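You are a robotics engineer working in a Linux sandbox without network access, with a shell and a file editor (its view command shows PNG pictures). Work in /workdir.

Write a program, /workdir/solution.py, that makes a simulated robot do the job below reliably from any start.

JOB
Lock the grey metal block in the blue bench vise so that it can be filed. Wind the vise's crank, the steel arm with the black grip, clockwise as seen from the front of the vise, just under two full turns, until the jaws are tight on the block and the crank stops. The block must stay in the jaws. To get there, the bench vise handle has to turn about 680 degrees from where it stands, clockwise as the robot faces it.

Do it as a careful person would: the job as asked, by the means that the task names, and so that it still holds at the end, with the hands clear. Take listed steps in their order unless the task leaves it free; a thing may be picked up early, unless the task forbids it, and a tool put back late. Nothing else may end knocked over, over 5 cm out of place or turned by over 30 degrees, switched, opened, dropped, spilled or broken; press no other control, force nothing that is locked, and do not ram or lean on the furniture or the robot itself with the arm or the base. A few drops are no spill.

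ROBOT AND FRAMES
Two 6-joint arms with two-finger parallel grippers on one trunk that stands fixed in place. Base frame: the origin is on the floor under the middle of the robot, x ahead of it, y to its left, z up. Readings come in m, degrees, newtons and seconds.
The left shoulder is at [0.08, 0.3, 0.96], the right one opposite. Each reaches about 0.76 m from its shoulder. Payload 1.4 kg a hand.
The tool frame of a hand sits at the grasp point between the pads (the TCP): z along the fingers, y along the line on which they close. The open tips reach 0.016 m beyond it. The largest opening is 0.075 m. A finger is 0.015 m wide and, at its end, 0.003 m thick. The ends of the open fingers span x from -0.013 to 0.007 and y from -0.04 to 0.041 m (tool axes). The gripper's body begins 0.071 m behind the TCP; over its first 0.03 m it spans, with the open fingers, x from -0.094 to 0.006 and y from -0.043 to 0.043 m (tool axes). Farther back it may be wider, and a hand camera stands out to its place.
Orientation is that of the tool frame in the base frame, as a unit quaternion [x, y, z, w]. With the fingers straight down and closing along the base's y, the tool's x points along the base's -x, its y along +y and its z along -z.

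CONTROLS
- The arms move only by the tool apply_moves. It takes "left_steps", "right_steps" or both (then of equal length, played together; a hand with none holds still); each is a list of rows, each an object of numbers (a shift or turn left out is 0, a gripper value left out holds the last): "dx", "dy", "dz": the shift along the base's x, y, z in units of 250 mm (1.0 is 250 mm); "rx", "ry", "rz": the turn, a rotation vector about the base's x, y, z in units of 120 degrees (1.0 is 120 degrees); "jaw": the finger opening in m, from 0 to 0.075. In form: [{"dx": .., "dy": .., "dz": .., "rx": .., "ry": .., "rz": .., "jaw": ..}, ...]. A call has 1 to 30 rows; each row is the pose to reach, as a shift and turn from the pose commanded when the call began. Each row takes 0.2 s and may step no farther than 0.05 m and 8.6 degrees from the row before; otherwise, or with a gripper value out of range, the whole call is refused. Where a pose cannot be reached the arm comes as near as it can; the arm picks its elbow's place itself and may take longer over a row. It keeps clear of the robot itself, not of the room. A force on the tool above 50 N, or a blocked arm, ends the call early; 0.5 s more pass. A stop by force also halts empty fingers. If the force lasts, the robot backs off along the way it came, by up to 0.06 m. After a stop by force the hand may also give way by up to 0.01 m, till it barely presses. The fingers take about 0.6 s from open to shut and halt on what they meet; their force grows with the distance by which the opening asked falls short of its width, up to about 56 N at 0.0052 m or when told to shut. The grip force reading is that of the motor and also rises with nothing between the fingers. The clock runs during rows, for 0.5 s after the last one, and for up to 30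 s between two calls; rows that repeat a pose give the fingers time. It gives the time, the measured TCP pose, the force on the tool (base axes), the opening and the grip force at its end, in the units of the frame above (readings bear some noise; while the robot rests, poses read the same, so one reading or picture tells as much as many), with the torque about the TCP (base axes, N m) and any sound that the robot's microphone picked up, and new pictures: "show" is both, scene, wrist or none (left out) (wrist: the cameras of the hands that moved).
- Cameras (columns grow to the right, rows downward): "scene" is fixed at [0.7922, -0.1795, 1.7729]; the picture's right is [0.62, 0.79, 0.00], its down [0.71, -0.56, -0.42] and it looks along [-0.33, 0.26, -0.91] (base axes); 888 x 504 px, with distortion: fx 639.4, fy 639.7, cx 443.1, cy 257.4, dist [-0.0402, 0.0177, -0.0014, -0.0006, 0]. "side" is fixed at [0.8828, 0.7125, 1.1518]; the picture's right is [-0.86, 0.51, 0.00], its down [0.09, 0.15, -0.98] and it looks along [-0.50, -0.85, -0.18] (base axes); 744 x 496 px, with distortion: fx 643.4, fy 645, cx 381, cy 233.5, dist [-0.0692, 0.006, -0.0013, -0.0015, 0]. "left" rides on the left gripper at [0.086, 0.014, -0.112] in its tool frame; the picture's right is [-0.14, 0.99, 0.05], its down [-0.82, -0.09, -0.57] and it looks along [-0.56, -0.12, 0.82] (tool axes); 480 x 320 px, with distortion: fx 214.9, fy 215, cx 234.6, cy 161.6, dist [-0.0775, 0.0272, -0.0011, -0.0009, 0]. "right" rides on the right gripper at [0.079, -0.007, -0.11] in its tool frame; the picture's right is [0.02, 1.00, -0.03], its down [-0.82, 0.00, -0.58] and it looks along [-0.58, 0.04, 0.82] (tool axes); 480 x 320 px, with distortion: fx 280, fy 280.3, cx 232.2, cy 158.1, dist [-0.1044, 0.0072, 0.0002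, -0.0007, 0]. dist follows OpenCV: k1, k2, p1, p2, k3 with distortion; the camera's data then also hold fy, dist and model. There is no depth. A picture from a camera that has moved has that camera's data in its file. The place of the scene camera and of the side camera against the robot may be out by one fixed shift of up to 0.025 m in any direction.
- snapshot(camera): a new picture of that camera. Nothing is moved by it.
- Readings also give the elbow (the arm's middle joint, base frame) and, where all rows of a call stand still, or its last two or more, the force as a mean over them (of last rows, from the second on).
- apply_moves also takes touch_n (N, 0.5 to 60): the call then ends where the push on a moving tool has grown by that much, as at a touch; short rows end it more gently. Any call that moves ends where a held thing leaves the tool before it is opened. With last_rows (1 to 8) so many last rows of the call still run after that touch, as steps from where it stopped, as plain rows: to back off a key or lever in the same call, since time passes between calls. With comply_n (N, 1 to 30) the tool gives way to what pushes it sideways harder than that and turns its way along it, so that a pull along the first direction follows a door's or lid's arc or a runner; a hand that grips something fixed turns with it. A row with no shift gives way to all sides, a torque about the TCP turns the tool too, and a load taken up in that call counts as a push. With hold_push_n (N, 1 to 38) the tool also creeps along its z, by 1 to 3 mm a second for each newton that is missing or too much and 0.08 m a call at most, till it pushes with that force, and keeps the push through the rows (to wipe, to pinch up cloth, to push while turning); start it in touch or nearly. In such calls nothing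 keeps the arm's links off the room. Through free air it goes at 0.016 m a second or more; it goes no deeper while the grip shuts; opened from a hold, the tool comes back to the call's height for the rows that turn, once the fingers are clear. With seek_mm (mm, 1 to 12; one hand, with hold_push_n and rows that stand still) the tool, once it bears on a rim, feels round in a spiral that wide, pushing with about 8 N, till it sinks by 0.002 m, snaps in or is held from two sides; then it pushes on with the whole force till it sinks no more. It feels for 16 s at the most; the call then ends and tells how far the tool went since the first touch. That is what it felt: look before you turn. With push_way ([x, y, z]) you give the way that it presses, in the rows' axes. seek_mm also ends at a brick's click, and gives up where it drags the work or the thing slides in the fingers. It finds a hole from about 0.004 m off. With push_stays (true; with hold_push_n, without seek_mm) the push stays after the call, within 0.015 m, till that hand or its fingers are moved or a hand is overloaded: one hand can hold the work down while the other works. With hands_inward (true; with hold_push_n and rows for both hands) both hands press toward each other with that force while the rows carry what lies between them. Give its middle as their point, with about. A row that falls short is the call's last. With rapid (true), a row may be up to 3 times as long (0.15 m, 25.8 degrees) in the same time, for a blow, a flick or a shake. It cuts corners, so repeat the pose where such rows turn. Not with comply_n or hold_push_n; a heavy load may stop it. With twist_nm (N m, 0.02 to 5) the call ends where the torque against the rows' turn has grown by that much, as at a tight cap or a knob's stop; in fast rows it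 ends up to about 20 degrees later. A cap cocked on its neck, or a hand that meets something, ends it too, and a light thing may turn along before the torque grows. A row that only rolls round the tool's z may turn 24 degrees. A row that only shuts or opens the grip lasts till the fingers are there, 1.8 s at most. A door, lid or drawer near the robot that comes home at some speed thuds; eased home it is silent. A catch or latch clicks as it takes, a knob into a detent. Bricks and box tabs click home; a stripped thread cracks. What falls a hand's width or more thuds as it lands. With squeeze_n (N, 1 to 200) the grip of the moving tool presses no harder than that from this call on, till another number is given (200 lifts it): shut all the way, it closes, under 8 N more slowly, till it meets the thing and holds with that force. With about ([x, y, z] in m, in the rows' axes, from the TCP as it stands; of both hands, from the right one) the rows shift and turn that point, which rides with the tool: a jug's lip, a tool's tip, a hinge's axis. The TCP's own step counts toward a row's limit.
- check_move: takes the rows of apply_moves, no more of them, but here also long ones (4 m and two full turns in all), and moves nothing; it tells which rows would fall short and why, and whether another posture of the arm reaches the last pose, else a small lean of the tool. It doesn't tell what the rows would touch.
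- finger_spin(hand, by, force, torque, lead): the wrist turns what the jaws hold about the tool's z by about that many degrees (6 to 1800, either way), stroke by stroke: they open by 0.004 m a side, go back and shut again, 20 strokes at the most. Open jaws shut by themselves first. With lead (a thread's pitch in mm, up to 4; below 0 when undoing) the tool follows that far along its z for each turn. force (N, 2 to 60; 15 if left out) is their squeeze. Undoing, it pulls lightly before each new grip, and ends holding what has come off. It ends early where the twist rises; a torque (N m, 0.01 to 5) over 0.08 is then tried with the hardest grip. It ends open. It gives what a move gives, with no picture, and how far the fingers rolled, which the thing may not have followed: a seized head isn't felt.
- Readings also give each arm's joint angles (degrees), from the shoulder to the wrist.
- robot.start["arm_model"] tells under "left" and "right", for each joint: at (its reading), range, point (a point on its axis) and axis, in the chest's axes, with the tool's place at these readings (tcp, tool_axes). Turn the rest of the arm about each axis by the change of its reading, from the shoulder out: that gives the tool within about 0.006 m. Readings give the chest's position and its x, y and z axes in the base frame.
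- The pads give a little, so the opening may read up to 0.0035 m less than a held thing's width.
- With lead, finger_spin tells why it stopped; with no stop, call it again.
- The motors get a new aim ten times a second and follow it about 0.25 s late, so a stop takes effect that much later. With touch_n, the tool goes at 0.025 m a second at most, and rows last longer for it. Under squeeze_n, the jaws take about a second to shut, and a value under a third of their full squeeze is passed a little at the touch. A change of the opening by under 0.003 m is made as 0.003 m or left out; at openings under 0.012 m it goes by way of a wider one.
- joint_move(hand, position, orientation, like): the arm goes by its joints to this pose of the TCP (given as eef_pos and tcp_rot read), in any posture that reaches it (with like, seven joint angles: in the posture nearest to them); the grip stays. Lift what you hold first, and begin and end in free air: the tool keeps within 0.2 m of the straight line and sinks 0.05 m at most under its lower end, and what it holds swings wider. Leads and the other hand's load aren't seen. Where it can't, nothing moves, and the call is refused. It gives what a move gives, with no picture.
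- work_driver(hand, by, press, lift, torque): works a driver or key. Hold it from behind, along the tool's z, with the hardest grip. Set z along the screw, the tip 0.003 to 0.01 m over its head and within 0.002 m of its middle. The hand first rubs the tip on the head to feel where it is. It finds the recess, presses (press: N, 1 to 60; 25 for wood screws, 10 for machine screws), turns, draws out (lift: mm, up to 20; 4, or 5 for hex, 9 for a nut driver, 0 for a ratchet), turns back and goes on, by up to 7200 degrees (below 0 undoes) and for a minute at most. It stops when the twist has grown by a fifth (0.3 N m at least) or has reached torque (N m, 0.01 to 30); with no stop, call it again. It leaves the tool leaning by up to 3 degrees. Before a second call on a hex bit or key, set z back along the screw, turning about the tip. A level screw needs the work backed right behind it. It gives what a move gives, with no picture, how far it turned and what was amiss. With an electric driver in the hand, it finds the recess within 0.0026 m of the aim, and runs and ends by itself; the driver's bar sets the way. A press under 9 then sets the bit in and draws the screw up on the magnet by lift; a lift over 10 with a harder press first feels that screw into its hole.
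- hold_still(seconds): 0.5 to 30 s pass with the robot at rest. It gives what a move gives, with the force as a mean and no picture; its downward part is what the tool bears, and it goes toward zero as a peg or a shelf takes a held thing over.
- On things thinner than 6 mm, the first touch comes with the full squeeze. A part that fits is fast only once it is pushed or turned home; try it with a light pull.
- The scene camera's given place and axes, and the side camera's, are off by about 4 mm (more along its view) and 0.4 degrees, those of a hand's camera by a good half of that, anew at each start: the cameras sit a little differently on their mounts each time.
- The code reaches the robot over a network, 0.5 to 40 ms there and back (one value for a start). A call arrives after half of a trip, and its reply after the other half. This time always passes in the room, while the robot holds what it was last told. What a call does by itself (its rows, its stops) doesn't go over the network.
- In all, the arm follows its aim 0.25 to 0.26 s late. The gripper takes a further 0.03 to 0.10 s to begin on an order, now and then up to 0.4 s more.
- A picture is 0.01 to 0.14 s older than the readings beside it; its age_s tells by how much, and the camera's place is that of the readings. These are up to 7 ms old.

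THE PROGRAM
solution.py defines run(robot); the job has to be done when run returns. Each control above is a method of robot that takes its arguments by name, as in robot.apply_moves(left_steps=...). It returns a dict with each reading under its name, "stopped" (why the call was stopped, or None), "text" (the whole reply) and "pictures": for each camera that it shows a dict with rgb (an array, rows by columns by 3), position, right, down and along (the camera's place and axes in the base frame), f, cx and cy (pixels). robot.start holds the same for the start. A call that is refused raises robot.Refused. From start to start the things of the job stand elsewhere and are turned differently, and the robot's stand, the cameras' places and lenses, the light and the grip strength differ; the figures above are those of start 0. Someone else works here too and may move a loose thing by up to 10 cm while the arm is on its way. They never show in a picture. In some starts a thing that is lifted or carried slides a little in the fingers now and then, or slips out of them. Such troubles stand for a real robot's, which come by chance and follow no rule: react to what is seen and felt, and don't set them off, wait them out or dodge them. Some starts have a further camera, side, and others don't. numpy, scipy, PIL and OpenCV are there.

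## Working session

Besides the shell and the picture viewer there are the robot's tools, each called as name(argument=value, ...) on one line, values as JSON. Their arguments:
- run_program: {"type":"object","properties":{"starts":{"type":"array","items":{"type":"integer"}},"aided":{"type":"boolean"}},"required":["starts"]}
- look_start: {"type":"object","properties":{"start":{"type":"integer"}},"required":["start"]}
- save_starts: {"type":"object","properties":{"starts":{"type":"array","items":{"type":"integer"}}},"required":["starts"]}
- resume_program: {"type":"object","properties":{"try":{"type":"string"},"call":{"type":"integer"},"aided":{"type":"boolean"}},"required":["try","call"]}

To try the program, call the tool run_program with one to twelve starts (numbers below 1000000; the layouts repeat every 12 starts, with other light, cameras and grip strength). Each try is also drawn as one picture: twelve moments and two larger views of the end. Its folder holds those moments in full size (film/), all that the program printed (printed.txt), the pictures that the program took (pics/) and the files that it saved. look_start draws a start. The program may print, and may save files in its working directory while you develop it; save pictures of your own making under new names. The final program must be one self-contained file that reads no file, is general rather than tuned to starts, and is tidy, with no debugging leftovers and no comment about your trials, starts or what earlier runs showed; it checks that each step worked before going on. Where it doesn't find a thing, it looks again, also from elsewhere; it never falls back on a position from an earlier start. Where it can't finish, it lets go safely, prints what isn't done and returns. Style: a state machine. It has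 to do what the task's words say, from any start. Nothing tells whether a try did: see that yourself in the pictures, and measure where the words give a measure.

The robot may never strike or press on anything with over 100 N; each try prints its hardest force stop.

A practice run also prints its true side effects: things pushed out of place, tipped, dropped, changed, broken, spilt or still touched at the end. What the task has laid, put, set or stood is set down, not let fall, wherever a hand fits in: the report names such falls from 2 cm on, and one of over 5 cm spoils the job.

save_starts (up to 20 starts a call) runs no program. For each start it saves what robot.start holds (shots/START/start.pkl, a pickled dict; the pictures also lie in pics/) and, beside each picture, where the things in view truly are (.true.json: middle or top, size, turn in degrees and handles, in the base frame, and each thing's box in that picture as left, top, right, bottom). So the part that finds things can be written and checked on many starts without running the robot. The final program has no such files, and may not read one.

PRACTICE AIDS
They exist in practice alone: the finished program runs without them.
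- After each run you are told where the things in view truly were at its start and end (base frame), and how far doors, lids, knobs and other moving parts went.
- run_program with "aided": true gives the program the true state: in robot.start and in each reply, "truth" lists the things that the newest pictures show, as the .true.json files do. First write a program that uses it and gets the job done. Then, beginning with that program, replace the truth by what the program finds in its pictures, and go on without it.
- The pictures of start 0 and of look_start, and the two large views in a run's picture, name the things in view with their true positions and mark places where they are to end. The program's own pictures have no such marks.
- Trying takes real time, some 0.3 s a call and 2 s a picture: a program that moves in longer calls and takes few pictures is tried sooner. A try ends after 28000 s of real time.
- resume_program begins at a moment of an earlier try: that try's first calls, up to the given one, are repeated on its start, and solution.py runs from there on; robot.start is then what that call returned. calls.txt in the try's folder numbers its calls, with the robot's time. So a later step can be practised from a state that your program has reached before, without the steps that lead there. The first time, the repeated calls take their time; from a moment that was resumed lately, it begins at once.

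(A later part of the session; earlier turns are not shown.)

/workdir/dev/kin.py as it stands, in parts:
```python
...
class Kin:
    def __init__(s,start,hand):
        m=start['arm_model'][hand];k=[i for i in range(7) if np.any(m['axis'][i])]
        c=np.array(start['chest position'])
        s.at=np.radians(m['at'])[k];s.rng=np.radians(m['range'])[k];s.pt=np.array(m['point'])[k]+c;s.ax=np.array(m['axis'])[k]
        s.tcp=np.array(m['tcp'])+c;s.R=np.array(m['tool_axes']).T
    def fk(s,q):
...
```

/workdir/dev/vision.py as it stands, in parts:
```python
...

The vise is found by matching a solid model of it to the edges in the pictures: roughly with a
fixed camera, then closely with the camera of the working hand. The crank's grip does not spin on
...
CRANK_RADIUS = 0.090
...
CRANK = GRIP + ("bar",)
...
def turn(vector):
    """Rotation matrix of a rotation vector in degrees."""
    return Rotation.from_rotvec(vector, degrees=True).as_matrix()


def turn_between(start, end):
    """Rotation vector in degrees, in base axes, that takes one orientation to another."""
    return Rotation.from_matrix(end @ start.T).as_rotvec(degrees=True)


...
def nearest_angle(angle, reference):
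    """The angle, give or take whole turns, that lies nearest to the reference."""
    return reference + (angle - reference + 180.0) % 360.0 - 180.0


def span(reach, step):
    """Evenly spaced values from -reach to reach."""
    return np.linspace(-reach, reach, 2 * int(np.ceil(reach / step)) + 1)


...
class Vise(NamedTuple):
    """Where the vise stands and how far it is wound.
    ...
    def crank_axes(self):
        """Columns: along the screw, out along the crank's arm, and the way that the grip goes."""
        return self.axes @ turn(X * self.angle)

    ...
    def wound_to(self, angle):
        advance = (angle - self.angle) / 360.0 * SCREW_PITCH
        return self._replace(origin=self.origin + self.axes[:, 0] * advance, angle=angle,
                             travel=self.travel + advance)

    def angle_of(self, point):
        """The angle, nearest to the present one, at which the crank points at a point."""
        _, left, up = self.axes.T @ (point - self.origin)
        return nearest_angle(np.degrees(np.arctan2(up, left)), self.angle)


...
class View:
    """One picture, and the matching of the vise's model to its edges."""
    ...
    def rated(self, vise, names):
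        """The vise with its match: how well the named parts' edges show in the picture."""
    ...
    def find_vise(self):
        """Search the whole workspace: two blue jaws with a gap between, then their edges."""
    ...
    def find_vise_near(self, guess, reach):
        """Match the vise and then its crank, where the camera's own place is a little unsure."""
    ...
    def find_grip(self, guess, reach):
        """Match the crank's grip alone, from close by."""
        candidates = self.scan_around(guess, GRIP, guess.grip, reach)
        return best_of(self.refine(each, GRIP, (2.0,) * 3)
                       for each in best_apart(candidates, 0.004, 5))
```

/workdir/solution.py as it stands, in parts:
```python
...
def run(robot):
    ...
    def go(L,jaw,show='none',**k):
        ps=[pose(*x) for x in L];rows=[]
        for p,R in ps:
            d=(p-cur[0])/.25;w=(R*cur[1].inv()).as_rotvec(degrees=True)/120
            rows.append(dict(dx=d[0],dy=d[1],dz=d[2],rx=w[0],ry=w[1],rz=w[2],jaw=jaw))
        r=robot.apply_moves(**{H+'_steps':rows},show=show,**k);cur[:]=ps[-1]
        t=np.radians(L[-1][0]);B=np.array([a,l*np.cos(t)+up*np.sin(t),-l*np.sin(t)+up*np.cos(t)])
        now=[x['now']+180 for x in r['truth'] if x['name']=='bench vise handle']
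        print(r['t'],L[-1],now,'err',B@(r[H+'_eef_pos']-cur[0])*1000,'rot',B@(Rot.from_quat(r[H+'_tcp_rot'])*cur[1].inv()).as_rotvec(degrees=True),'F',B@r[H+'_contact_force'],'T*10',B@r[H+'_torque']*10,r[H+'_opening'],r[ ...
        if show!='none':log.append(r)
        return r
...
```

```bash
cd /workdir/dev; cat > motion.py <<'E'


# ----------------------------------------------------------------------------------------- arms

OPEN, SHUT = 0.075, 0.0
END_ON = np.column_stack([-Z, Y, X])  # tool axes in the vise's frame, wrist not rolled


class Pose(NamedTuple):
    position: np.ndarray
    axes: np.ndarray

    def shifted(self, shift):
        return Pose(self.position + shift, self.axes)


def line(start, end, step=0.02):
    """Poses on the straight way from one pose to another, one for each row of a move."""
    shift, rotation = end.position - start.position, turn_between(start.axes, end.axes)
    count = int(max(np.linalg.norm(shift) / step, np.linalg.norm(rotation) / 7.0)) + 1
    return [Pose(start.position + shift * share, turn(rotation * share) @ start.axes)
            for share in np.arange(1, count + 1) / count]


def holding_pose(vise, roll, back=0.0):
    """The hand end-on around the grip, with the grip on the middle of the pads' width."""
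    axes = vise.axes @ turn(X * roll) @ END_ON
    return Pose(vise.grip + axes @ (0.004, 0.0, -0.002 - back), axes)


class Arm:
    """One arm: its latest readings, and the pose last commanded, from which rows are counted."""

    def __init__(self, robot, hand):
        self.robot, self.hand = robot, hand
        self.outward = Y if hand == "left" else -Y
        self.readings = robot.start
        self.aim = self.home = self.pose

    def _reading(self, name):
        return np.array(self.readings[f"{self.hand}_{name}"], float)

    @property
    def pose(self):
        return Pose(self._reading("eef_pos"),
                    Rotation.from_quat(self._reading("tcp_rot")).as_matrix())

    @property
    def force(self):
        return self._reading("contact_force")

    @property
    def opening(self):
        return float(self._reading("opening"))

    def follow(self, poses, jaw):
        """Move through the poses; False if the robot stopped the move."""
        for first in range(0, len(poses), 30):
            batch = poses[first:first + 30]
            rows = [dict(zip(("dx", "dy", "dz", "rx", "ry", "rz", "jaw"), map(float, (
                *(pose.position - self.aim.position) / 0.25,
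                *turn_between(self.aim.axes, pose.axes) / 120.0, jaw)))) for pose in batch]
            self.readings = self.robot.apply_moves(**{f"{self.hand}_steps": rows})
            if self.readings["stopped"]:
                print(f"The {self.hand} arm was stopped: {self.readings['stopped']}")
                self.aim = self.pose
                return False
            self.aim = batch[-1]
        return True

    def glide(self, pose, jaw=OPEN, step=0.02):
        return self.follow(line(self.aim, pose, step), jaw)

    def set_jaw(self, jaw):
        return self.follow([self.aim] * 3, jaw)

    def anchor(self):
        """Command the present aim outright, so that no error adds up in it. In free air only."""
        self.readings = self.robot.joint_move(
            hand=self.hand, position=self.aim.position.tolist(),
            orientation=Rotation.from_matrix(self.aim.axes).as_quat().tolist(),
            like=self._reading("joint angles").tolist())
        if self.readings["stopped"]:
            self.aim = self.pose

    def settle(self, pose):
        """Go to a pose with open fingers, aiming past it by what the soft joints fall short."""
        aim = pose
        for _ in range(4):
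            if not self.glide(aim, step=0.01):
                return False
            miss = pose.position - self.pose.position
            if np.linalg.norm(miss) < 0.003 or np.linalg.norm(miss) > 0.03:
                break
            aim = pose.shifted(np.clip(aim.position + miss - pose.position, -0.012, 0.012))
        return np.linalg.norm(miss) < 0.015

    def joint_margin(self, poses):
        """The least distance in degrees of any joint from its limits, over these poses."""
        model = self.robot.start["arm_model"][self.hand]
        chest = np.array(self.robot.start["chest axes"])
        real = np.any(model["axis"], axis=1)
        rest, limits, points, axes = (np.array(model[key])[real]
                                      for key in ("at", "range", "point", "axis"))
        joints, margin = rest, np.inf
        for pose in poses:
            target = chest @ (pose.position - self.robot.start["chest position"])
            for _ in range(25):
                rotation, shift, pivots, hinges = np.eye(3), np.zeros(3), [], []
                for point, axis, change in zip(points, axes, joints - rest):
                    pivots.append(rotation @ point + shift)
                    hinges.append(rotation @ axis)
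                    rotation = rotation @ turn(axis * change)
                    shift = pivots[-1] - rotation @ point
                tcp = rotation @ model["tcp"] + shift
                tilt = turn_between(rotation @ np.transpose(model["tool_axes"]), chest @ pose.axes)
                error = np.r_[target - tcp, np.radians(tilt)]
                if np.abs(error).max() < 1e-3:
                    break
                slopes = np.hstack([np.cross(hinges, tcp - np.array(pivots)), hinges])
                step = np.degrees(np.linalg.solve(slopes @ slopes.T + 1e-4 * np.eye(len(slopes)),
                                                  slopes @ error))
                joints = joints + step * min(1.0, 20.0 / np.abs(step).max())
            else:
                return -np.inf
            margin = min(margin, *(joints - limits[:, 0]), *(limits[:, 1] - joints))
        return margin


# -------------------------------------------------------------------------------- state machine

EXPECTED_TURN = 680.0
TURN_TOLERANCE = 60.0
HALF_TURN = 180.0
LONG_STRIDE, SHORT_STRIDE = 30.0, 15.0  # how far one move aims ahead of the crank
TIGHT_FORCE = 20.0                      # newtons on the grip, along its way
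PUSH_STEP, LONGEST_PUSH = 0.012, 0.12   # the soft arm presses by aiming past the grip
STAND_OFF = 0.065
GRIP_WIDTHS = (0.016, 0.036)
GOOD_MATCH = 0.45
MOST_SETBACKS = 6

# Place in the vise's frame and downward pitch of the hand, for its camera to see the whole vise.
VIEWPOINTS = (((-0.20, 0.03, 0.07), 38.0), ((-0.21, -0.03, 0.11), 48.0),
              ((-0.22, 0.05, 0.04), 36.0))
# The same in the base frame, y counted outward, for when the fixed cameras do not show the vise.
LOOKOUTS = (((0.38, 0.12, 1.14), 68.0), ((0.36, 0.0, 1.08), 58.0))


class State(Enum):
    SURVEY = auto()     # find the vise with the fixed cameras
    SEARCH = auto()     # failing that, look for it with the hands' cameras
    PREPARE = auto()    # choose the hand, take the other one out of the way
    INSPECT = auto()    # measure vise and crank with the hand's camera
    APPROACH = auto()   # bring the open hand in front of the grip
    GRASP = auto()      # line the fingers up with the grip and shut them
    WIND = auto()       # turn the crank by one stride
    REGRIP = auto()     # open, and roll the wrist back for the next stroke
    TIGHTEN = auto()    # press on a crank that has stopped
    LET_GO = auto()     # ease off, open and draw back
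    VERIFY = auto()     # see that the crank has stayed at its stop
    RECOVER = auto()    # after a setback: let go, and look anew
    GIVE_UP = auto()
    FINISH = auto()     # clear the hands, look at the block, report
    DONE = auto()


class Job:
    def __init__(self, robot):
        self.robot = robot
        self.arms = [Arm(robot, "right"), Arm(robot, "left")]
        self.arm = self.arms[0]
        self.overview = None      # the fixed camera that found the vise, and what it saw
        self.vise = None          # the vise, level, at its place by the working arm's readings
        self.lean = np.eye(3)     # takes the hand's true orientation to the one that is read
        self.first_angle = None
        self.aimed_angle = 0.0
        self.roll_offset = 0.0    # the crank's angle at which the wrist is not rolled
        self.push = 0.0
        self.at_crank = False
        self.tight = False
        self.setbacks = 0
        self.trouble = None

    def run(self):
        state = State.SURVEY
        while state is not State.DONE:
            try:
                state = getattr(self, state.name.lower())()
            except self.robot.Refused as refusal:
                if state in (State.GIVE_UP, State.FINISH):
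                    print(f"Not done: the hand could not be taken clear ({refusal}).")
                    return
                state = self.setback(f"a move was refused ({refusal})")

    # -- helpers

    @property
    def turned(self):
        return 0.0 if self.first_angle is None else self.vise.angle - self.first_angle

    def setback(self, trouble):
        self.trouble = trouble
        self.setbacks += 1
        print(f"Setback: {trouble}.")
        return State.RECOVER if self.setbacks < MOST_SETBACKS else State.GIVE_UP

    def view(self, camera):
        return View(self.robot.snapshot(camera=camera)["pictures"][camera])

    def hand_pose(self, angle, roll=None, back=0.0, push=0.0):
        """The pose to command for the crank at this angle, `push` ahead along the grip's way."""
        vise = self.vise.wound_to(angle)
        pose = holding_pose(vise, angle - self.roll_offset if roll is None else roll, back)
        return Pose(pose.position + push * vise.crank_axes[:, 2], self.lean @ pose.axes)

    def viewpoint(self, number=0):
        place, pitch = VIEWPOINTS[number % len(VIEWPOINTS)]
        return Pose(self.vise.origin + self.vise.axes @ place,
                    self.vise.axes @ turn(Y * pitch) @ END_ON)

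    def as_seen(self):
        """The vise where the hand's camera should show it."""
        tcp = self.arm.pose.position
        return self.vise._replace(origin=tcp + self.lean @ (self.vise.origin - tcp),
                                  axes=self.lean @ self.vise.axes)

    def as_read(self, point):
        """A point seen by the hand's camera, rid of the error in the hand's orientation."""
        tcp = self.arm.pose.position
        return tcp + self.lean.T @ (point - tcp)

    def adopt(self, seen):
        """Take a first sighting of the vise, if it is a good one."""
        if seen is None or seen.match < GOOD_MATCH:
            return False
        self.vise = Vise(seen.origin, turn(Z * turn_between(np.eye(3), seen.axes)))
        return True

    def measure_vise(self):
        """Look at vise and crank from one viewpoint after another until both are seen."""
        for number in range(self.setbacks, self.setbacks + len(VIEWPOINTS)):
            if not self.arm.glide(self.viewpoint(number)):
                return False
            self.arm.anchor()
            view = self.view(self.arm.hand)
            seen = view.find_vise_near(self.as_seen(), reach=0.06)
            if seen and min(seen.match, view.rated(seen, CRANK).match) >= GOOD_MATCH:
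                self.lean = seen.axes @ self.vise.axes.T
                self.vise = self.vise.wound_to(nearest_angle(seen.angle, self.vise.angle))
                self.vise = self.vise._replace(origin=self.as_read(seen.origin))
                return True
        return False

    def measure_grip(self):
        """Correct the crank's place by a look at its grip between the open fingers."""
        seen = self.view(self.arm.hand).find_grip(self.as_seen(), reach=0.02)
        if seen is None or seen.match < GOOD_MATCH:
            return False
        grip = self.as_read(seen.grip)
        vise = self.vise.wound_to(self.vise.angle_of(grip))
        self.vise = vise._replace(origin=vise.origin + grip - vise.grip)
        return True

    def feel_crank(self):
        """Take the crank's angle from the hand that holds it; False if it does not hold it."""
        tcp = self.arm.pose.position
        vise = self.vise.wound_to(self.vise.angle_of(tcp))
        held = (GRIP_WIDTHS[0] < self.arm.opening < GRIP_WIDTHS[1]
                and np.linalg.norm(tcp - vise.grip) < 0.035)
        if held:
            self.vise = vise
        return held

    def wrist_roll(self):
        return turn_between(END_ON, (self.lean @ self.vise.axes).T @ self.arm.pose.axes)[0]

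    def plan_stroke(self):
        """Strokes run from one level position of the crank to the next, a pad pushing the grip."""
        self.roll_offset = HALF_TURN * (np.floor((self.vise.angle + 20.0) / HALF_TURN) + 0.5)

    def open_hand(self):
        """Open while leaning a little in the way of winding, so that the crank never goes back."""
        if self.arm.opening < GRIP_WIDTHS[1] and self.feel_crank():
            eased = self.hand_pose(self.vise.angle, self.wrist_roll() + 3.0, push=0.008)
            self.arm.glide(eased, SHUT, step=0.01)
        self.arm.set_jaw(OPEN)
        return self.arm.opening > OPEN - 0.01

    def draw_back(self):
        """Let go of the crank and back the hand off along the screw."""
        if self.at_crank and self.open_hand():
            away = self.arm.aim.shifted(-STAND_OFF * self.vise.axes[:, 0])
            self.at_crank = not self.arm.glide(away, step=0.012)
        return not self.at_crank

    # -- states

    def survey(self):
        for camera in ("scene", "side"):
            if camera in self.robot.start["pictures"]:
                seen = View(self.robot.start["pictures"][camera]).find_vise()
                if self.adopt(seen):
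                    self.overview = camera, seen
                    return State.PREPARE
        return State.SEARCH

    def search(self):
        for arm in self.arms:
            for (x, out, z), pitch in LOOKOUTS:
                arm.glide(Pose(X * x + arm.outward * out + Z * z, turn(Y * pitch) @ END_ON))
                if self.adopt(self.view(arm.hand).find_vise()):
                    break
            arm.glide(arm.home)
            if self.vise is not None:
                return State.PREPARE
        self.trouble = "no camera shows the vise"
        return State.GIVE_UP

    def prepare(self):
        poses = [holding_pose(self.vise._replace(angle=middle + roll), roll)
                 for middle in (90.0, 270.0) for roll in span(90.0, 22.5)]
        idle, self.arm = sorted(self.arms, key=lambda arm: arm.joint_margin(poses))
        if self.arm.joint_margin(poses) < -10.0:
            self.trouble = "the crank is out of reach"
            return State.GIVE_UP
        idle.glide(idle.home.shifted(0.10 * idle.outward - 0.05 * X + 0.03 * Z))
        return State.INSPECT

    def inspect(self):
        if not self.measure_vise():
            return self.setback("the hand's camera does not show the vise with its crank")
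        if self.first_angle is None:
            self.first_angle = self.vise.angle
            self.vise = self.vise._replace(travel=0.0)
        return State.APPROACH

    def approach(self):
        self.plan_stroke()
        if not self.arm.glide(self.hand_pose(self.vise.angle, back=STAND_OFF)):
            return self.setback("the hand was stopped on its way to the crank")
        if not self.measure_grip():
            return self.setback("the grip is not seen in front of the hand")
        return State.GRASP

    def grasp(self):
        self.at_crank = True
        for _ in range(3):
            if not (self.arm.settle(self.hand_pose(self.vise.angle)) and self.measure_grip()):
                return self.setback("the fingers did not get around the grip")
            miss = self.hand_pose(self.vise.angle).position - self.arm.pose.position
            if np.all(np.abs(miss @ self.arm.pose.axes) < (0.004, 0.008, 0.006)):
                break
        else:
            return self.setback("the pads did not line up with the grip")
        if not (self.arm.set_jaw(SHUT) and self.feel_crank()):
            return self.setback("the fingers did not shut on the grip")
        self.aimed_angle = self.vise.angle
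        return State.WIND

    def wind(self):
        before, stroke_end = self.vise.angle, self.roll_offset + HALF_TURN / 2 + 3.0
        near_stop = self.turned > EXPECTED_TURN - 1.5 * LONG_STRIDE
        goal = min(before + (SHORT_STRIDE if near_stop else LONG_STRIDE), stroke_end)
        angles = np.linspace(self.aimed_angle, goal, int(abs(goal - self.aimed_angle) / 6.0) + 2)
        arc = [self.hand_pose(angle, push=self.push) for angle in angles[1:]]
        if not self.arm.follow(line(self.arm.aim, arc[0], step=0.012) + arc[1:], SHUT):
            return self.setback("the arm was stopped while winding")
        if not self.feel_crank():
            return self.setback("the grip has left the fingers")
        self.aimed_angle = goal
        if self.turned > EXPECTED_TURN + HALF_TURN:
            self.trouble = "the crank does not come to a stop"
            return State.GIVE_UP
        if self.vise.angle > stroke_end - 10.0:
            return State.REGRIP
        return State.WIND if self.vise.angle > before + 3.0 else State.TIGHTEN

    def regrip(self):
        if not self.open_hand():
            return self.setback("the fingers did not open")
        rolled = self.wrist_roll()
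        self.plan_stroke()
        rolls = np.linspace(rolled, self.vise.angle - self.roll_offset, 26)
        backs = 0.012 * np.sin(np.linspace(0.0, np.pi, len(rolls)))  # a finger passes the bar
        way = [self.hand_pose(self.vise.angle, roll, back) for roll, back in zip(rolls, backs)]
        if not self.arm.follow(line(self.arm.aim, way[0]) + way[1:], OPEN):
            return self.setback("the wrist was stopped while rolling back")
        return State.GRASP

    def tighten(self):
        stopped_at = self.vise.angle
        first = self.push + CRANK_RADIUS * np.radians(self.aimed_angle - stopped_at) + PUSH_STEP
        for push in np.arange(min(first, LONGEST_PUSH), LONGEST_PUSH + 1e-6, PUSH_STEP):
            pressing = self.hand_pose(self.vise.angle, self.wrist_roll() + 5.0, push=push)
            if not (self.arm.glide(pressing, SHUT, step=0.005) and self.feel_crank()):
                return self.setback("the hand lost its hold while tightening")
            if self.vise.angle > stopped_at + 12.0:
                self.aimed_angle, self.push = self.vise.angle, push - PUSH_STEP
                return State.WIND
            if -self.arm.force @ self.vise.crank_axes[:, 2] > TIGHT_FORCE:
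                break
        if self.turned < EXPECTED_TURN - TURN_TOLERANCE:
            return self.setback("the crank stops too early")
        return State.LET_GO

    def let_go(self):
        return State.VERIFY if self.draw_back() else self.setback("the hand did not come free")

    def verify(self):
        stop = self.vise.angle
        if not self.measure_vise():
            return self.setback("the crank could not be seen after tightening")
        if self.vise.angle < stop - 12.0:
            return self.setback("the crank has gone back from its stop")
        self.tight = True
        return State.FINISH

    def recover(self):
        self.push = 0.0
        return State.INSPECT if self.draw_back() else self.setback("the hand did not come free")

    def give_up(self):
        self.draw_back()
        return State.FINISH

    def finish(self):
        if not self.at_crank:
            if self.first_angle is not None:
                self.arm.glide(self.viewpoint())
            self.arm.glide(self.arm.home)
        if not self.tight:
            print(f"Not done: the vise is not known to be tight, as {self.trouble}. "
                  f"The crank has been turned by {self.turned:.0f} degrees.")
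        else:
            self.view("scene")
            print(f"Done: the crank stopped after {self.turned:.0f} degrees.")
        return State.DONE


def run(robot):
    Job(robot).run()
E
cat > debug.py <<'E'


import pickle as _pk
np.set_printoptions(suppress=True,precision=1,linewidth=220)
_LOG=[]
def _wrapview(name):
    f=getattr(View,name)
    def g(self,*a,**k):
        r=f(self,*a,**k)
        _LOG.append(dict(kind=name,pic=self.picture,guess=tuple(a[0]) if a and isinstance(a[0],Vise) else None,res=r and tuple(r),tcp=tuple(_J.arm.pose),truth=_R.truth,hand=_J.arm.hand))
        if r is None: print('   ',name,None)
        elif a and isinstance(a[0],Vise):
            p=_J.arm.pose
            print('   ',name,'match %.2f crank %.2f'%(r.match,self.rated(r,CRANK).match),'dgrip',(r.grip-a[0].grip)*1000,'drot',turn_between(a[0].axes,r.axes),'ang %.1f'%r.angle,'in tool',(r.grip-p.position)@p.axes*1000)
        else: print('   ',name,r.origin*1000,'%.2f'%r.match)
        return r
    setattr(View,name,g)
for _n in('find_vise','find_vise_near','find_grip'):_wrapview(_n)
class _Spy:
    def __init__(s,r): s.r=r;s.start=r.start;s.Refused=r.Refused;s.truth=r.start.get('truth');s.t=0
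    def __getattr__(s,n):
        def f(**k):
            r=getattr(s.r,n)(**k);s.truth=r.get('truth',s.truth);s.t=r.get('t',s.t)
            x=[x for x in r['text'].split('\n') if not x.startswith(('left_','right_','left joints','right joints','chest','t:','taken','stops so'))]
            if x:print('    !!',n,x)
            return r
        return f
def _wrapstate(name):
    f=getattr(Job,name)
    def g(self):
        n=f(self)
        now=[round(t['now']+180,1) for t in (_R.truth or []) if t['name']=='bench vise handle']
        if self.vise is not None:
            B=self.vise.crank_axes;a=self.arm
            print('%5.1f %-9s %s ang %.1f'%(_R.t,name,a.hand[0],self.vise.angle),now,'err',(a.pose.position-a.aim.position)@B*1000,'rot',turn_between(a.aim.axes,a.pose.axes)@B,'F',a.force@B,'op %.1f push %.0f'%(a.opening*1000,self.push*1000),'O',self.vise.origin*1000 if name not in('wind','feel_crank') else a._reading('joint angles')[3:])
        return n
    setattr(Job,name,g)
for _s in State:
    if _s.name not in('DONE','WIND'):_wrapstate(_s.name.lower())
_wrapstate('feel_crank')
def run(robot):
    global _J,_R
    _R=_Spy(robot);_J=Job(_R)
    try:_J.run()
    finally:_pk.dump(_LOG,open('log.pkl','wb'))
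E
cat vision.py motion.py debug.py > ../solution.py; python3 -c "import sys;sys.path.insert(0,'..');import solution"
```

```text
(no output)
```

run_program(starts=[0,1,3], aided=true)

```text
start 0: the program ran to its end; ended at 119 s after 81 calls; force stops 0; side effects: none; picture: runs/010_start0/film.png
truly, at the start (base frame, m): bench vise handle middle [0.605, 0.071, 0.947], turned to -180.0 degrees (shut -4620.0, open 2880.0); aluminium block middle [0.74, 0.036, 0.997], turned -89.0 degrees; bench vise jaw middle [0.728, 0.036, 0.966], slid to -0.003 (shut -0.077, open 0.048)
truly, at the end (base frame, m): bench vise handle middle [0.616, 0.063, 0.924], turned to 500.5 degrees (shut -4620.0, open 2880.0); aluminium block middle [0.743, 0.036, 0.997], turned -89.0 degrees
truly, parts that move: bench vise handle turns from -4620 (shut) to 2880 (open) degrees: -180 at the start, -180.6 to 500.5 on the way, 500.5 at the end; bench vise jaw slides from -77 (shut) to 48 (open) mm: -3 at the start, -3 to 8.3 on the way, 8.3 at the end; machine bench spark plug drawer slides from 0 (shut) to 368 (open) mm: 0 at the start, 0 to 0 on the way, 0 at the end; machine bench socket drawer slides from 0 (shut) to 368 (open) mm: 0 at the start, 0 to 0 on the way, 0 at the end
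 push 0 O [ 90.4 -58.2 132.9  -0.5]
 94.1 feel_crank r ang 647.4 [649.2] err [ 1.1 -1.4 -8.6] rot [-0.1  0.  -0.1] F [ -8.1  -5.2 -10.7] op 22.0 push 0 O [ 85.5 -55.7 134.9  24.9]
 95.1 feel_crank r ang 656.9 [659.0] err [ 0.9 -2.5 -9. ] rot [-0.4  0.1 -0.2] F [-7.6 -7.2 -8.1] op 22.0 push 0 O [ 83.6 -54.2 135.7  34.4]
 96.0 feel_crank r ang 664.8 [667.1] err [  1.   -2.7 -11.7] rot [-2.1  0.5 -0.2] F [-13.4 -11.4 -10.8] op 22.0 push 0 O [ 82.1 -52.6 136.5  42.3]
 96.9 feel_crank r ang 670.9 [673.4] err [  0.9  -3.  -14.5] rot [-3.8  0.7 -0.3] F [-11.3 -10.7  -8.1] op 22.4 push 0 O [ 80.9 -51.2 137.2  48.6]
 97.8 feel_crank r ang 674.5 [676.5] err [  1.   -2.4 -18.6] rot [-5.8  1.4 -0.3] F [-10.2  -9.4  -7.8] op 22.4 push 0 O [ 80.  -49.6 138.1  53.2]
 98.5 feel_crank r ang 675.6 [677.9] err [  0.9  -1.3 -22.5] rot [-7.   1.6 -0.2] F [-12.8 -13.   -8. ] op 22.4 push 0 O [ 79.9 -49.2 138.1  55.8]
 99.8 feel_crank r ang 676.8 [678.7] err [  1.2  -4.1 -32.7] rot [-6.   2.8 -1. ] F [-20.5 -18.6 -13.8] op 23.6 push 0 O [ 78.3 -47.  140.   55.5]
100.9 feel_crank r ang 677.5 [679.1] err [  1.9  -4.4 -45.1] rot [-7.1  4.9 -1.9] F [-24.  -21.6 -17.5] op 25.8 push 0 O [ 75.9 -43.6 142.6  54.5]
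102.0 feel_crank r ang 677.8 [679.2] err [  2.6  -4.  -57.8] rot [-8.4  7.4 -2.9] F [-24.5 -22.  -19.1] op 28.5 push 0 O [ 72.5 -38.8 145.7  52.8]
103.1 feel_crank r ang 678.2 [679.4] err [  3.   -4.3 -69.2] rot [-8.3  9.3 -3.9] F [-25.2 -21.1 -18.7] op 30.8 push 0 O [ 69.1 -34.5 148.2  51. ]
104.2 feel_crank r ang 678.4 [679.8] err [  4.   -3.2 -81.4] rot [-9.  11.3 -4.9] F [-27.8 -23.3 -21.3] op 33.4 push 0 O [ 64.8 -29.5 150.7  48.8]
104.2 tighten   r ang 678.4 [679.8] err [  4.   -3.2 -81.4] rot [-9.  11.3 -4.9] F [-27.8 -23.3 -21.3] op 33.4 push 0 O [661.4  39.3 952.8]
104.2 feel_crank r ang 678.4 [679.8] err [  4.   -3.2 -81.4] rot [-9.  11.3 -4.9] F [-27.8 -23.3 -21.3] op 33.4 push 0 O [ 64.8 -29.5 150.7  48.8]
109.6 let_go    r ang 678.4 [680.5] err [ 1.6  6.  -8.5] rot [-1.1  0.4  0.8] F [ 1.4  1.1 -1.1] op 74.9 push 0 O [661.4  39.3 952.8]
    find_vise_near match 0.60 crank 0.68 dgrip [ 2.7 -3.8  1. ] drot [ 0.6 -0.5 -0.1] ang -39.8 in tool [ 27.5  31.7 190.1]
112.7 verify    r ang 680.2 [680.5] err [-0.4 -3.5  4.4] rot [ 0.5 -0.6 -0.6] F [-1.8 -0.8 -1.6] op 74.9 push 0 O [662.9  32.5 950.3]
Done: the crank stopped after 681 degrees.
119.1 finish    r ang 680.2 [680.5] err [-0.6  1.   0.5] rot [-0.3 -0.4 -0.3] F [-2.1  1.9  0.1] op 74.9 push 0 O [662.9  32.5 950.3]

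start 1: the program ran to its end; ended at 143 s after 101 calls; force stops 1, the hardest at 52 N; side effects: none; picture: runs/010_start1/film.png
truly, at the start (base frame, m): bench vise handle middle [0.555, -0.088, 0.958], turned to -180.0 degrees (shut -4620.0, open 2880.0); aluminium block middle [0.685, -0.14, 1.008], turned -97.0 degrees; bench vise jaw middle [0.673, -0.139, 0.977], slid to -0.003 (shut -0.077, open 0.048)
truly, at the end (base frame, m): bench vise handle middle [0.566, -0.096, 0.937], turned to 503.7 degrees (shut -4620.0, open 2880.0); aluminium block middle [0.688, -0.14, 1.008], turned -97.0 degrees; bench vise jaw middle [0.684, -0.14, 0.977], slid to 0.0084 (shut -0.077, open 0.048)
truly, parts that move: bench vise handle turns from -4620 (shut) to 2880 (open) degrees: -180 at the start, -180.3 to 503.7 on the way, 503.7 at the end; bench vise jaw slides from -77 (shut) to 48 (open) mm: -3 at the start, -3 to 8.4 on the way, 8.4 at the end; machine bench spark plug drawer slides from 0 (shut) to 368 (open) mm: 0 at the start, 0 to 0 on the way, 0 at the end; machine bench socket drawer slides from 0 (shut) to 368 (open) mm: 0 at the start, 0 to 0 on the way, 0 at the end
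d (it found no way there; nothing moved).
113.0 recover   l ang 686.7 [683.7] err [15.9 35.9 -5.6] rot [ 9.7 -3.1 -8.8] F [-2.6  4.2  0.2] op 75.1 push 0 O [ 600.1 -127.8  968.4]
    find_vise_near match 0.60 crank 0.71 dgrip [  3.9 -14.5  -7.6] drot [0.2 0.  0.1] ang -36.7 in tool [ -9.2  -0.4 189.1]
115.6 inspect   l ang 683.3 [683.7] err [ 1.2 -1.4  5.3] rot [ 0.  -0.6 -0.4] F [-2.1  5.8  1.2] op 75.1 push 0 O [ 604.7 -139.5  964.4]
    find_grip match 0.65 crank 0.66 dgrip [-0.3  6.8  8.1] drot [-0.2 -1.4  0.4] ang 683.3 in tool [-3.6  9.5 68.6]
118.9 approach  l ang 690.0 [683.7] err [-2.7 -0.4  1.1] rot [-0.2 -0.   0.1] F [-2.3 -0.1  2.8] op 75.1 push 0 O [ 603.6 -138.9  964.1]
    find_grip match 0.72 crank 0.72 dgrip [ 3.  -4.7  0.6] drot [0.3 0.6 2.6] ang 690.0 in tool [-8.8 -0.8  5.6]
    find_grip match 0.81 crank 0.81 dgrip [-0.5 -0.6  0.2] drot [0.1 0.6 3. ] ang 688.8 in tool [-3.5 -1.9  1.5]
124.8 feel_crank l ang 690.5 [683.7] err [-0.3 -2.6  5.7] rot [ 0.  -0.6 -0.2] F [-3.3  1.1  1.9] op 21.8 push 0 O [ 94.4 -59.6 131.7 -56.7]
124.8 grasp     l ang 690.5 [683.7] err [-0.3 -2.6  5.7] rot [ 0.  -0.6 -0.2] F [-3.3  1.1  1.9] op 21.8 push 0 O [ 606.4 -143.1  966.5]
126.1 feel_crank l ang 692.3 [683.7] err [  0.5   1.  -21.4] rot [-9.   0.8 -0.7] F [ 11.8  -4.2 -13.5] op 22.0 push 0 O [ 94.6 -58.8 130.5 -63.8]
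127.2 feel_crank l ang 693.1 [683.7] err [  1.   -1.3 -32. ] rot [-5.   1.9 -2.1] F [ 15.2  -6.2 -18.7] op 22.3 push 0 O [ 96.2 -58.6 128.2 -63.3]
128.4 feel_crank l ang 693.8 [683.7] err [  1.2  -1.5 -44.2] rot [-5.7  2.3 -2.6] F [ 21.9  -9.6 -27.6] op 22.7 push 0 O [ 96.8 -58.4 127.5 -62.5]
128.4 tighten   l ang 693.8 [683.7] err [  1.2  -1.5 -44.2] rot [-5.7  2.3 -2.6] F [ 21.9  -9.6 -27.6] op 22.7 push 0 O [ 606.4 -143.1  966.5]
128.4 feel_crank l ang 693.8 [683.7] err [  1.2  -1.5 -44.2] rot [-5.7  2.3 -2.6] F [ 21.9  -9.6 -27.6] op 22.7 push 0 O [ 96.8 -58.4 127.5 -62.5]
132.9 let_go    l ang 693.8 [683.7] err [ 2.9  3.8 -7. ] rot [0.1 0.5 0.2] F [ 5.5 -2.  -4.9] op 74.5 push 0 O [ 606.4 -143.1  966.5]
    find_vise_near match 0.62 crank 0.75 dgrip [  1.5  -3.  -15.8] drot [0.1 0.2 0.1] ang -37.6 in tool [-21.8  20.1 179.6]
136.3 verify    l ang 682.4 [683.7] err [-0.5  3.3 -6.5] rot [0.8 0.2 0.3] F [ 0.7 -0.3 -1.9] op 74.5 push 0 O [ 609.3 -136.3  966.2]
Done: the crank stopped after 684 degrees.
143.2 finish    l ang 682.4 [683.7] err [-1.5 -0.4  0.2] rot [ 0.3 -0.3 -0.1] F [-8.2 -0.6 -1.4] op 74.5 push 0 O [ 609.3 -136.3  966.2]

start 3: the program ran to its end; ended at 144 s after 109 calls; force stops 0; side effects: none; picture: runs/010_start3/film.png
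truly, at the start (base frame, m): bench vise handle middle [0.606, -0.085, 0.958], turned to -180.0 degrees (shut -4620.0, open 2880.0); aluminium block middle [0.736, -0.136, 1.008], turned -96.0 degrees; bench vise jaw middle [0.724, -0.135, 0.976], slid to -0.003 (shut -0.077, open 0.048)
truly, at the end (base frame, m): bench vise handle middle [0.617, -0.094, 0.935], turned to 502.3 degrees (shut -4620.0, open 2880.0); aluminium block middle [0.739, -0.137, 1.008], turned -96.0 degrees; lift table pump handle middle [0.281, 0.741, 0.795], turned to 0.0 degrees (shut 0.0, open 40.0); bench vise jaw middle [0.736, -0.136, 0.976], slid to 0.0084 (shut -0.077, open 0.048); lift table release knob middle [0.432, 0.661, 0.586], turned to 0.0 degrees (shut 0.0, open 90.0)
truly, parts that move: bench vise handle turns from -4620 (shut) to 2880 (open) degrees: -180 at the start, -180.7 to 502.4 on the way, 502.3 at the end; bench vise jaw slides from -77 (shut) to 48 (open) mm: -3 at the start, -3 to 8.4 on the way, 8.4 at the end; lift table pump handle turns from 0 (shut) to 40 (open) degrees: 0 at the start, 0 to 0 on the way, 0 at the end; lift table release knob turns from 0 (shut) to 90 (open) degrees: 0 at the start, 0 to 0 on the way, 0 at the end; machine bench spark plug drawer slides from 0 (shut) to 368 (open) mm: 0 at the start, 0 to 0 on the way, 0 at the end; machine bench socket drawer slides from 0 (shut) to 368 (open) mm: 0 at the start, 0 to 0 on the way, 0 at the end
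 [ 659.4 -129.5  959.3]
    find_grip match 0.72 crank 0.74 dgrip [7.5 1.6 6.1] drot [0.2 0.6 2.7] ang 681.9 in tool [-2.1  9.  73.9]
114.6 approach  r ang 686.2 [682.4] err [-0.  -3.8 -1.5] rot [-0.5  0.3  0.3] F [-4.1 -6.   1.8] op 75.0 push 0 O [ 666.2 -131.3  959.9]
    find_grip match 0.73 crank 0.73 dgrip [-3.6 -9.8  0.4] drot [ 0.  -0.9  2. ] ang 686.2 in tool [-14.   -4.1  -0.6]
    find_grip match 0.71 crank 0.71 dgrip [-3.9  5.8 -3.8] drot [-0.4 -1.   1.4] ang 682.7 in tool [ 3.1 -1.4 -2.2]
    find_grip match 0.72 crank 0.72 dgrip [-0.9  2.   0.1] drot [ 0.  -0.   2.3] ang 682.5 in tool [-3.4  1.8  0.5]
123.3 feel_crank r ang 684.1 [682.4] err [ 3.2 -6.2  9.1] rot [ 1.  -1.2 -0.2] F [ 1.4 -1.  -0.4] op 22.0 push 0 O [109.  -66.3 130.8  57.2]
123.3 grasp     r ang 684.1 [682.4] err [ 3.2 -6.2  9.1] rot [ 1.  -1.2 -0.2] F [ 1.4 -1.  -0.4] op 22.0 push 0 O [ 658.2 -131.   960.4]
124.8 feel_crank r ang 685.3 [682.2] err [  1.1   2.  -22.5] rot [-5.6  0.9  0.9] F [-0.4 -0.3 -8.1] op 22.4 push 0 O [109.2 -63.2 131.1  68.7]
125.9 feel_crank r ang 685.6 [682.2] err [  1.1  -0.7 -34.1] rot [-4.8  0.8  0.8] F [ -5.9  -8.5 -11.5] op 22.4 push 0 O [109.2 -63.  131.2  68.9]
127.0 feel_crank r ang 686.2 [682.2] err [  1.7  -1.  -45.7] rot [-5.8  2.4  0.3] F [-10.7 -10.  -17.7] op 24.0 push 0 O [108.3 -60.2 132.9  69. ]
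128.1 feel_crank r ang 686.3 [682.2] err [  2.3   0.1 -58.5] rot [-6.6  4.4 -0.3] F [-12.5 -11.9 -16.4] op 26.0 push 0 O [107.  -56.4 135.2  68.8]
129.2 feel_crank r ang 686.4 [682.2] err [  2.7   0.3 -70.2] rot [-6.5  6.2 -0.8] F [-13.9 -13.5 -20.1] op 27.7 push 0 O [105.7 -52.8 137.   68.7]
129.2 tighten   r ang 686.4 [682.2] err [  2.7   0.3 -70.2] rot [-6.5  6.2 -0.8] F [-13.9 -13.5 -20.1] op 27.7 push 0 O [ 658.2 -131.   960.4]
129.2 feel_crank r ang 686.4 [682.2] err [  2.7   0.3 -70.2] rot [-6.5  6.2 -0.8] F [-13.9 -13.5 -20.1] op 27.7 push 0 O [105.7 -52.8 137.   68.7]
134.3 let_go    r ang 686.4 [682.3] err [ 0.9  3.5 -7.1] rot [-0.6  0.6  0.5] F [ 2.4  4.5 -1. ] op 74.8 push 0 O [ 658.2 -131.   960.4]
    find_vise_near match 0.70 crank 0.73 dgrip [ 0.7 -2.7 -7.3] drot [-0.1 -0.1  0. ] ang -38.2 in tool [  3.1 105.6 220.4]
137.9 verify    r ang 681.8 [682.3] err [-1.5 -0.  -0.6] rot [ 0.2  0.  -0.2] F [-3.2  0.3 -3.8] op 74.8 push 0 O [ 659.5 -129.8  959.2]
Done: the crank stopped after 682 degrees.
143.8 finish    r ang 681.8 [682.3] err [-1.4 -1.9  1.3] rot [-0.3 -0.2 -0.3] F [-6.7  0.9 -0.7] op 74.8 push 0 O [ 659.5 -129.8  959.2]
```

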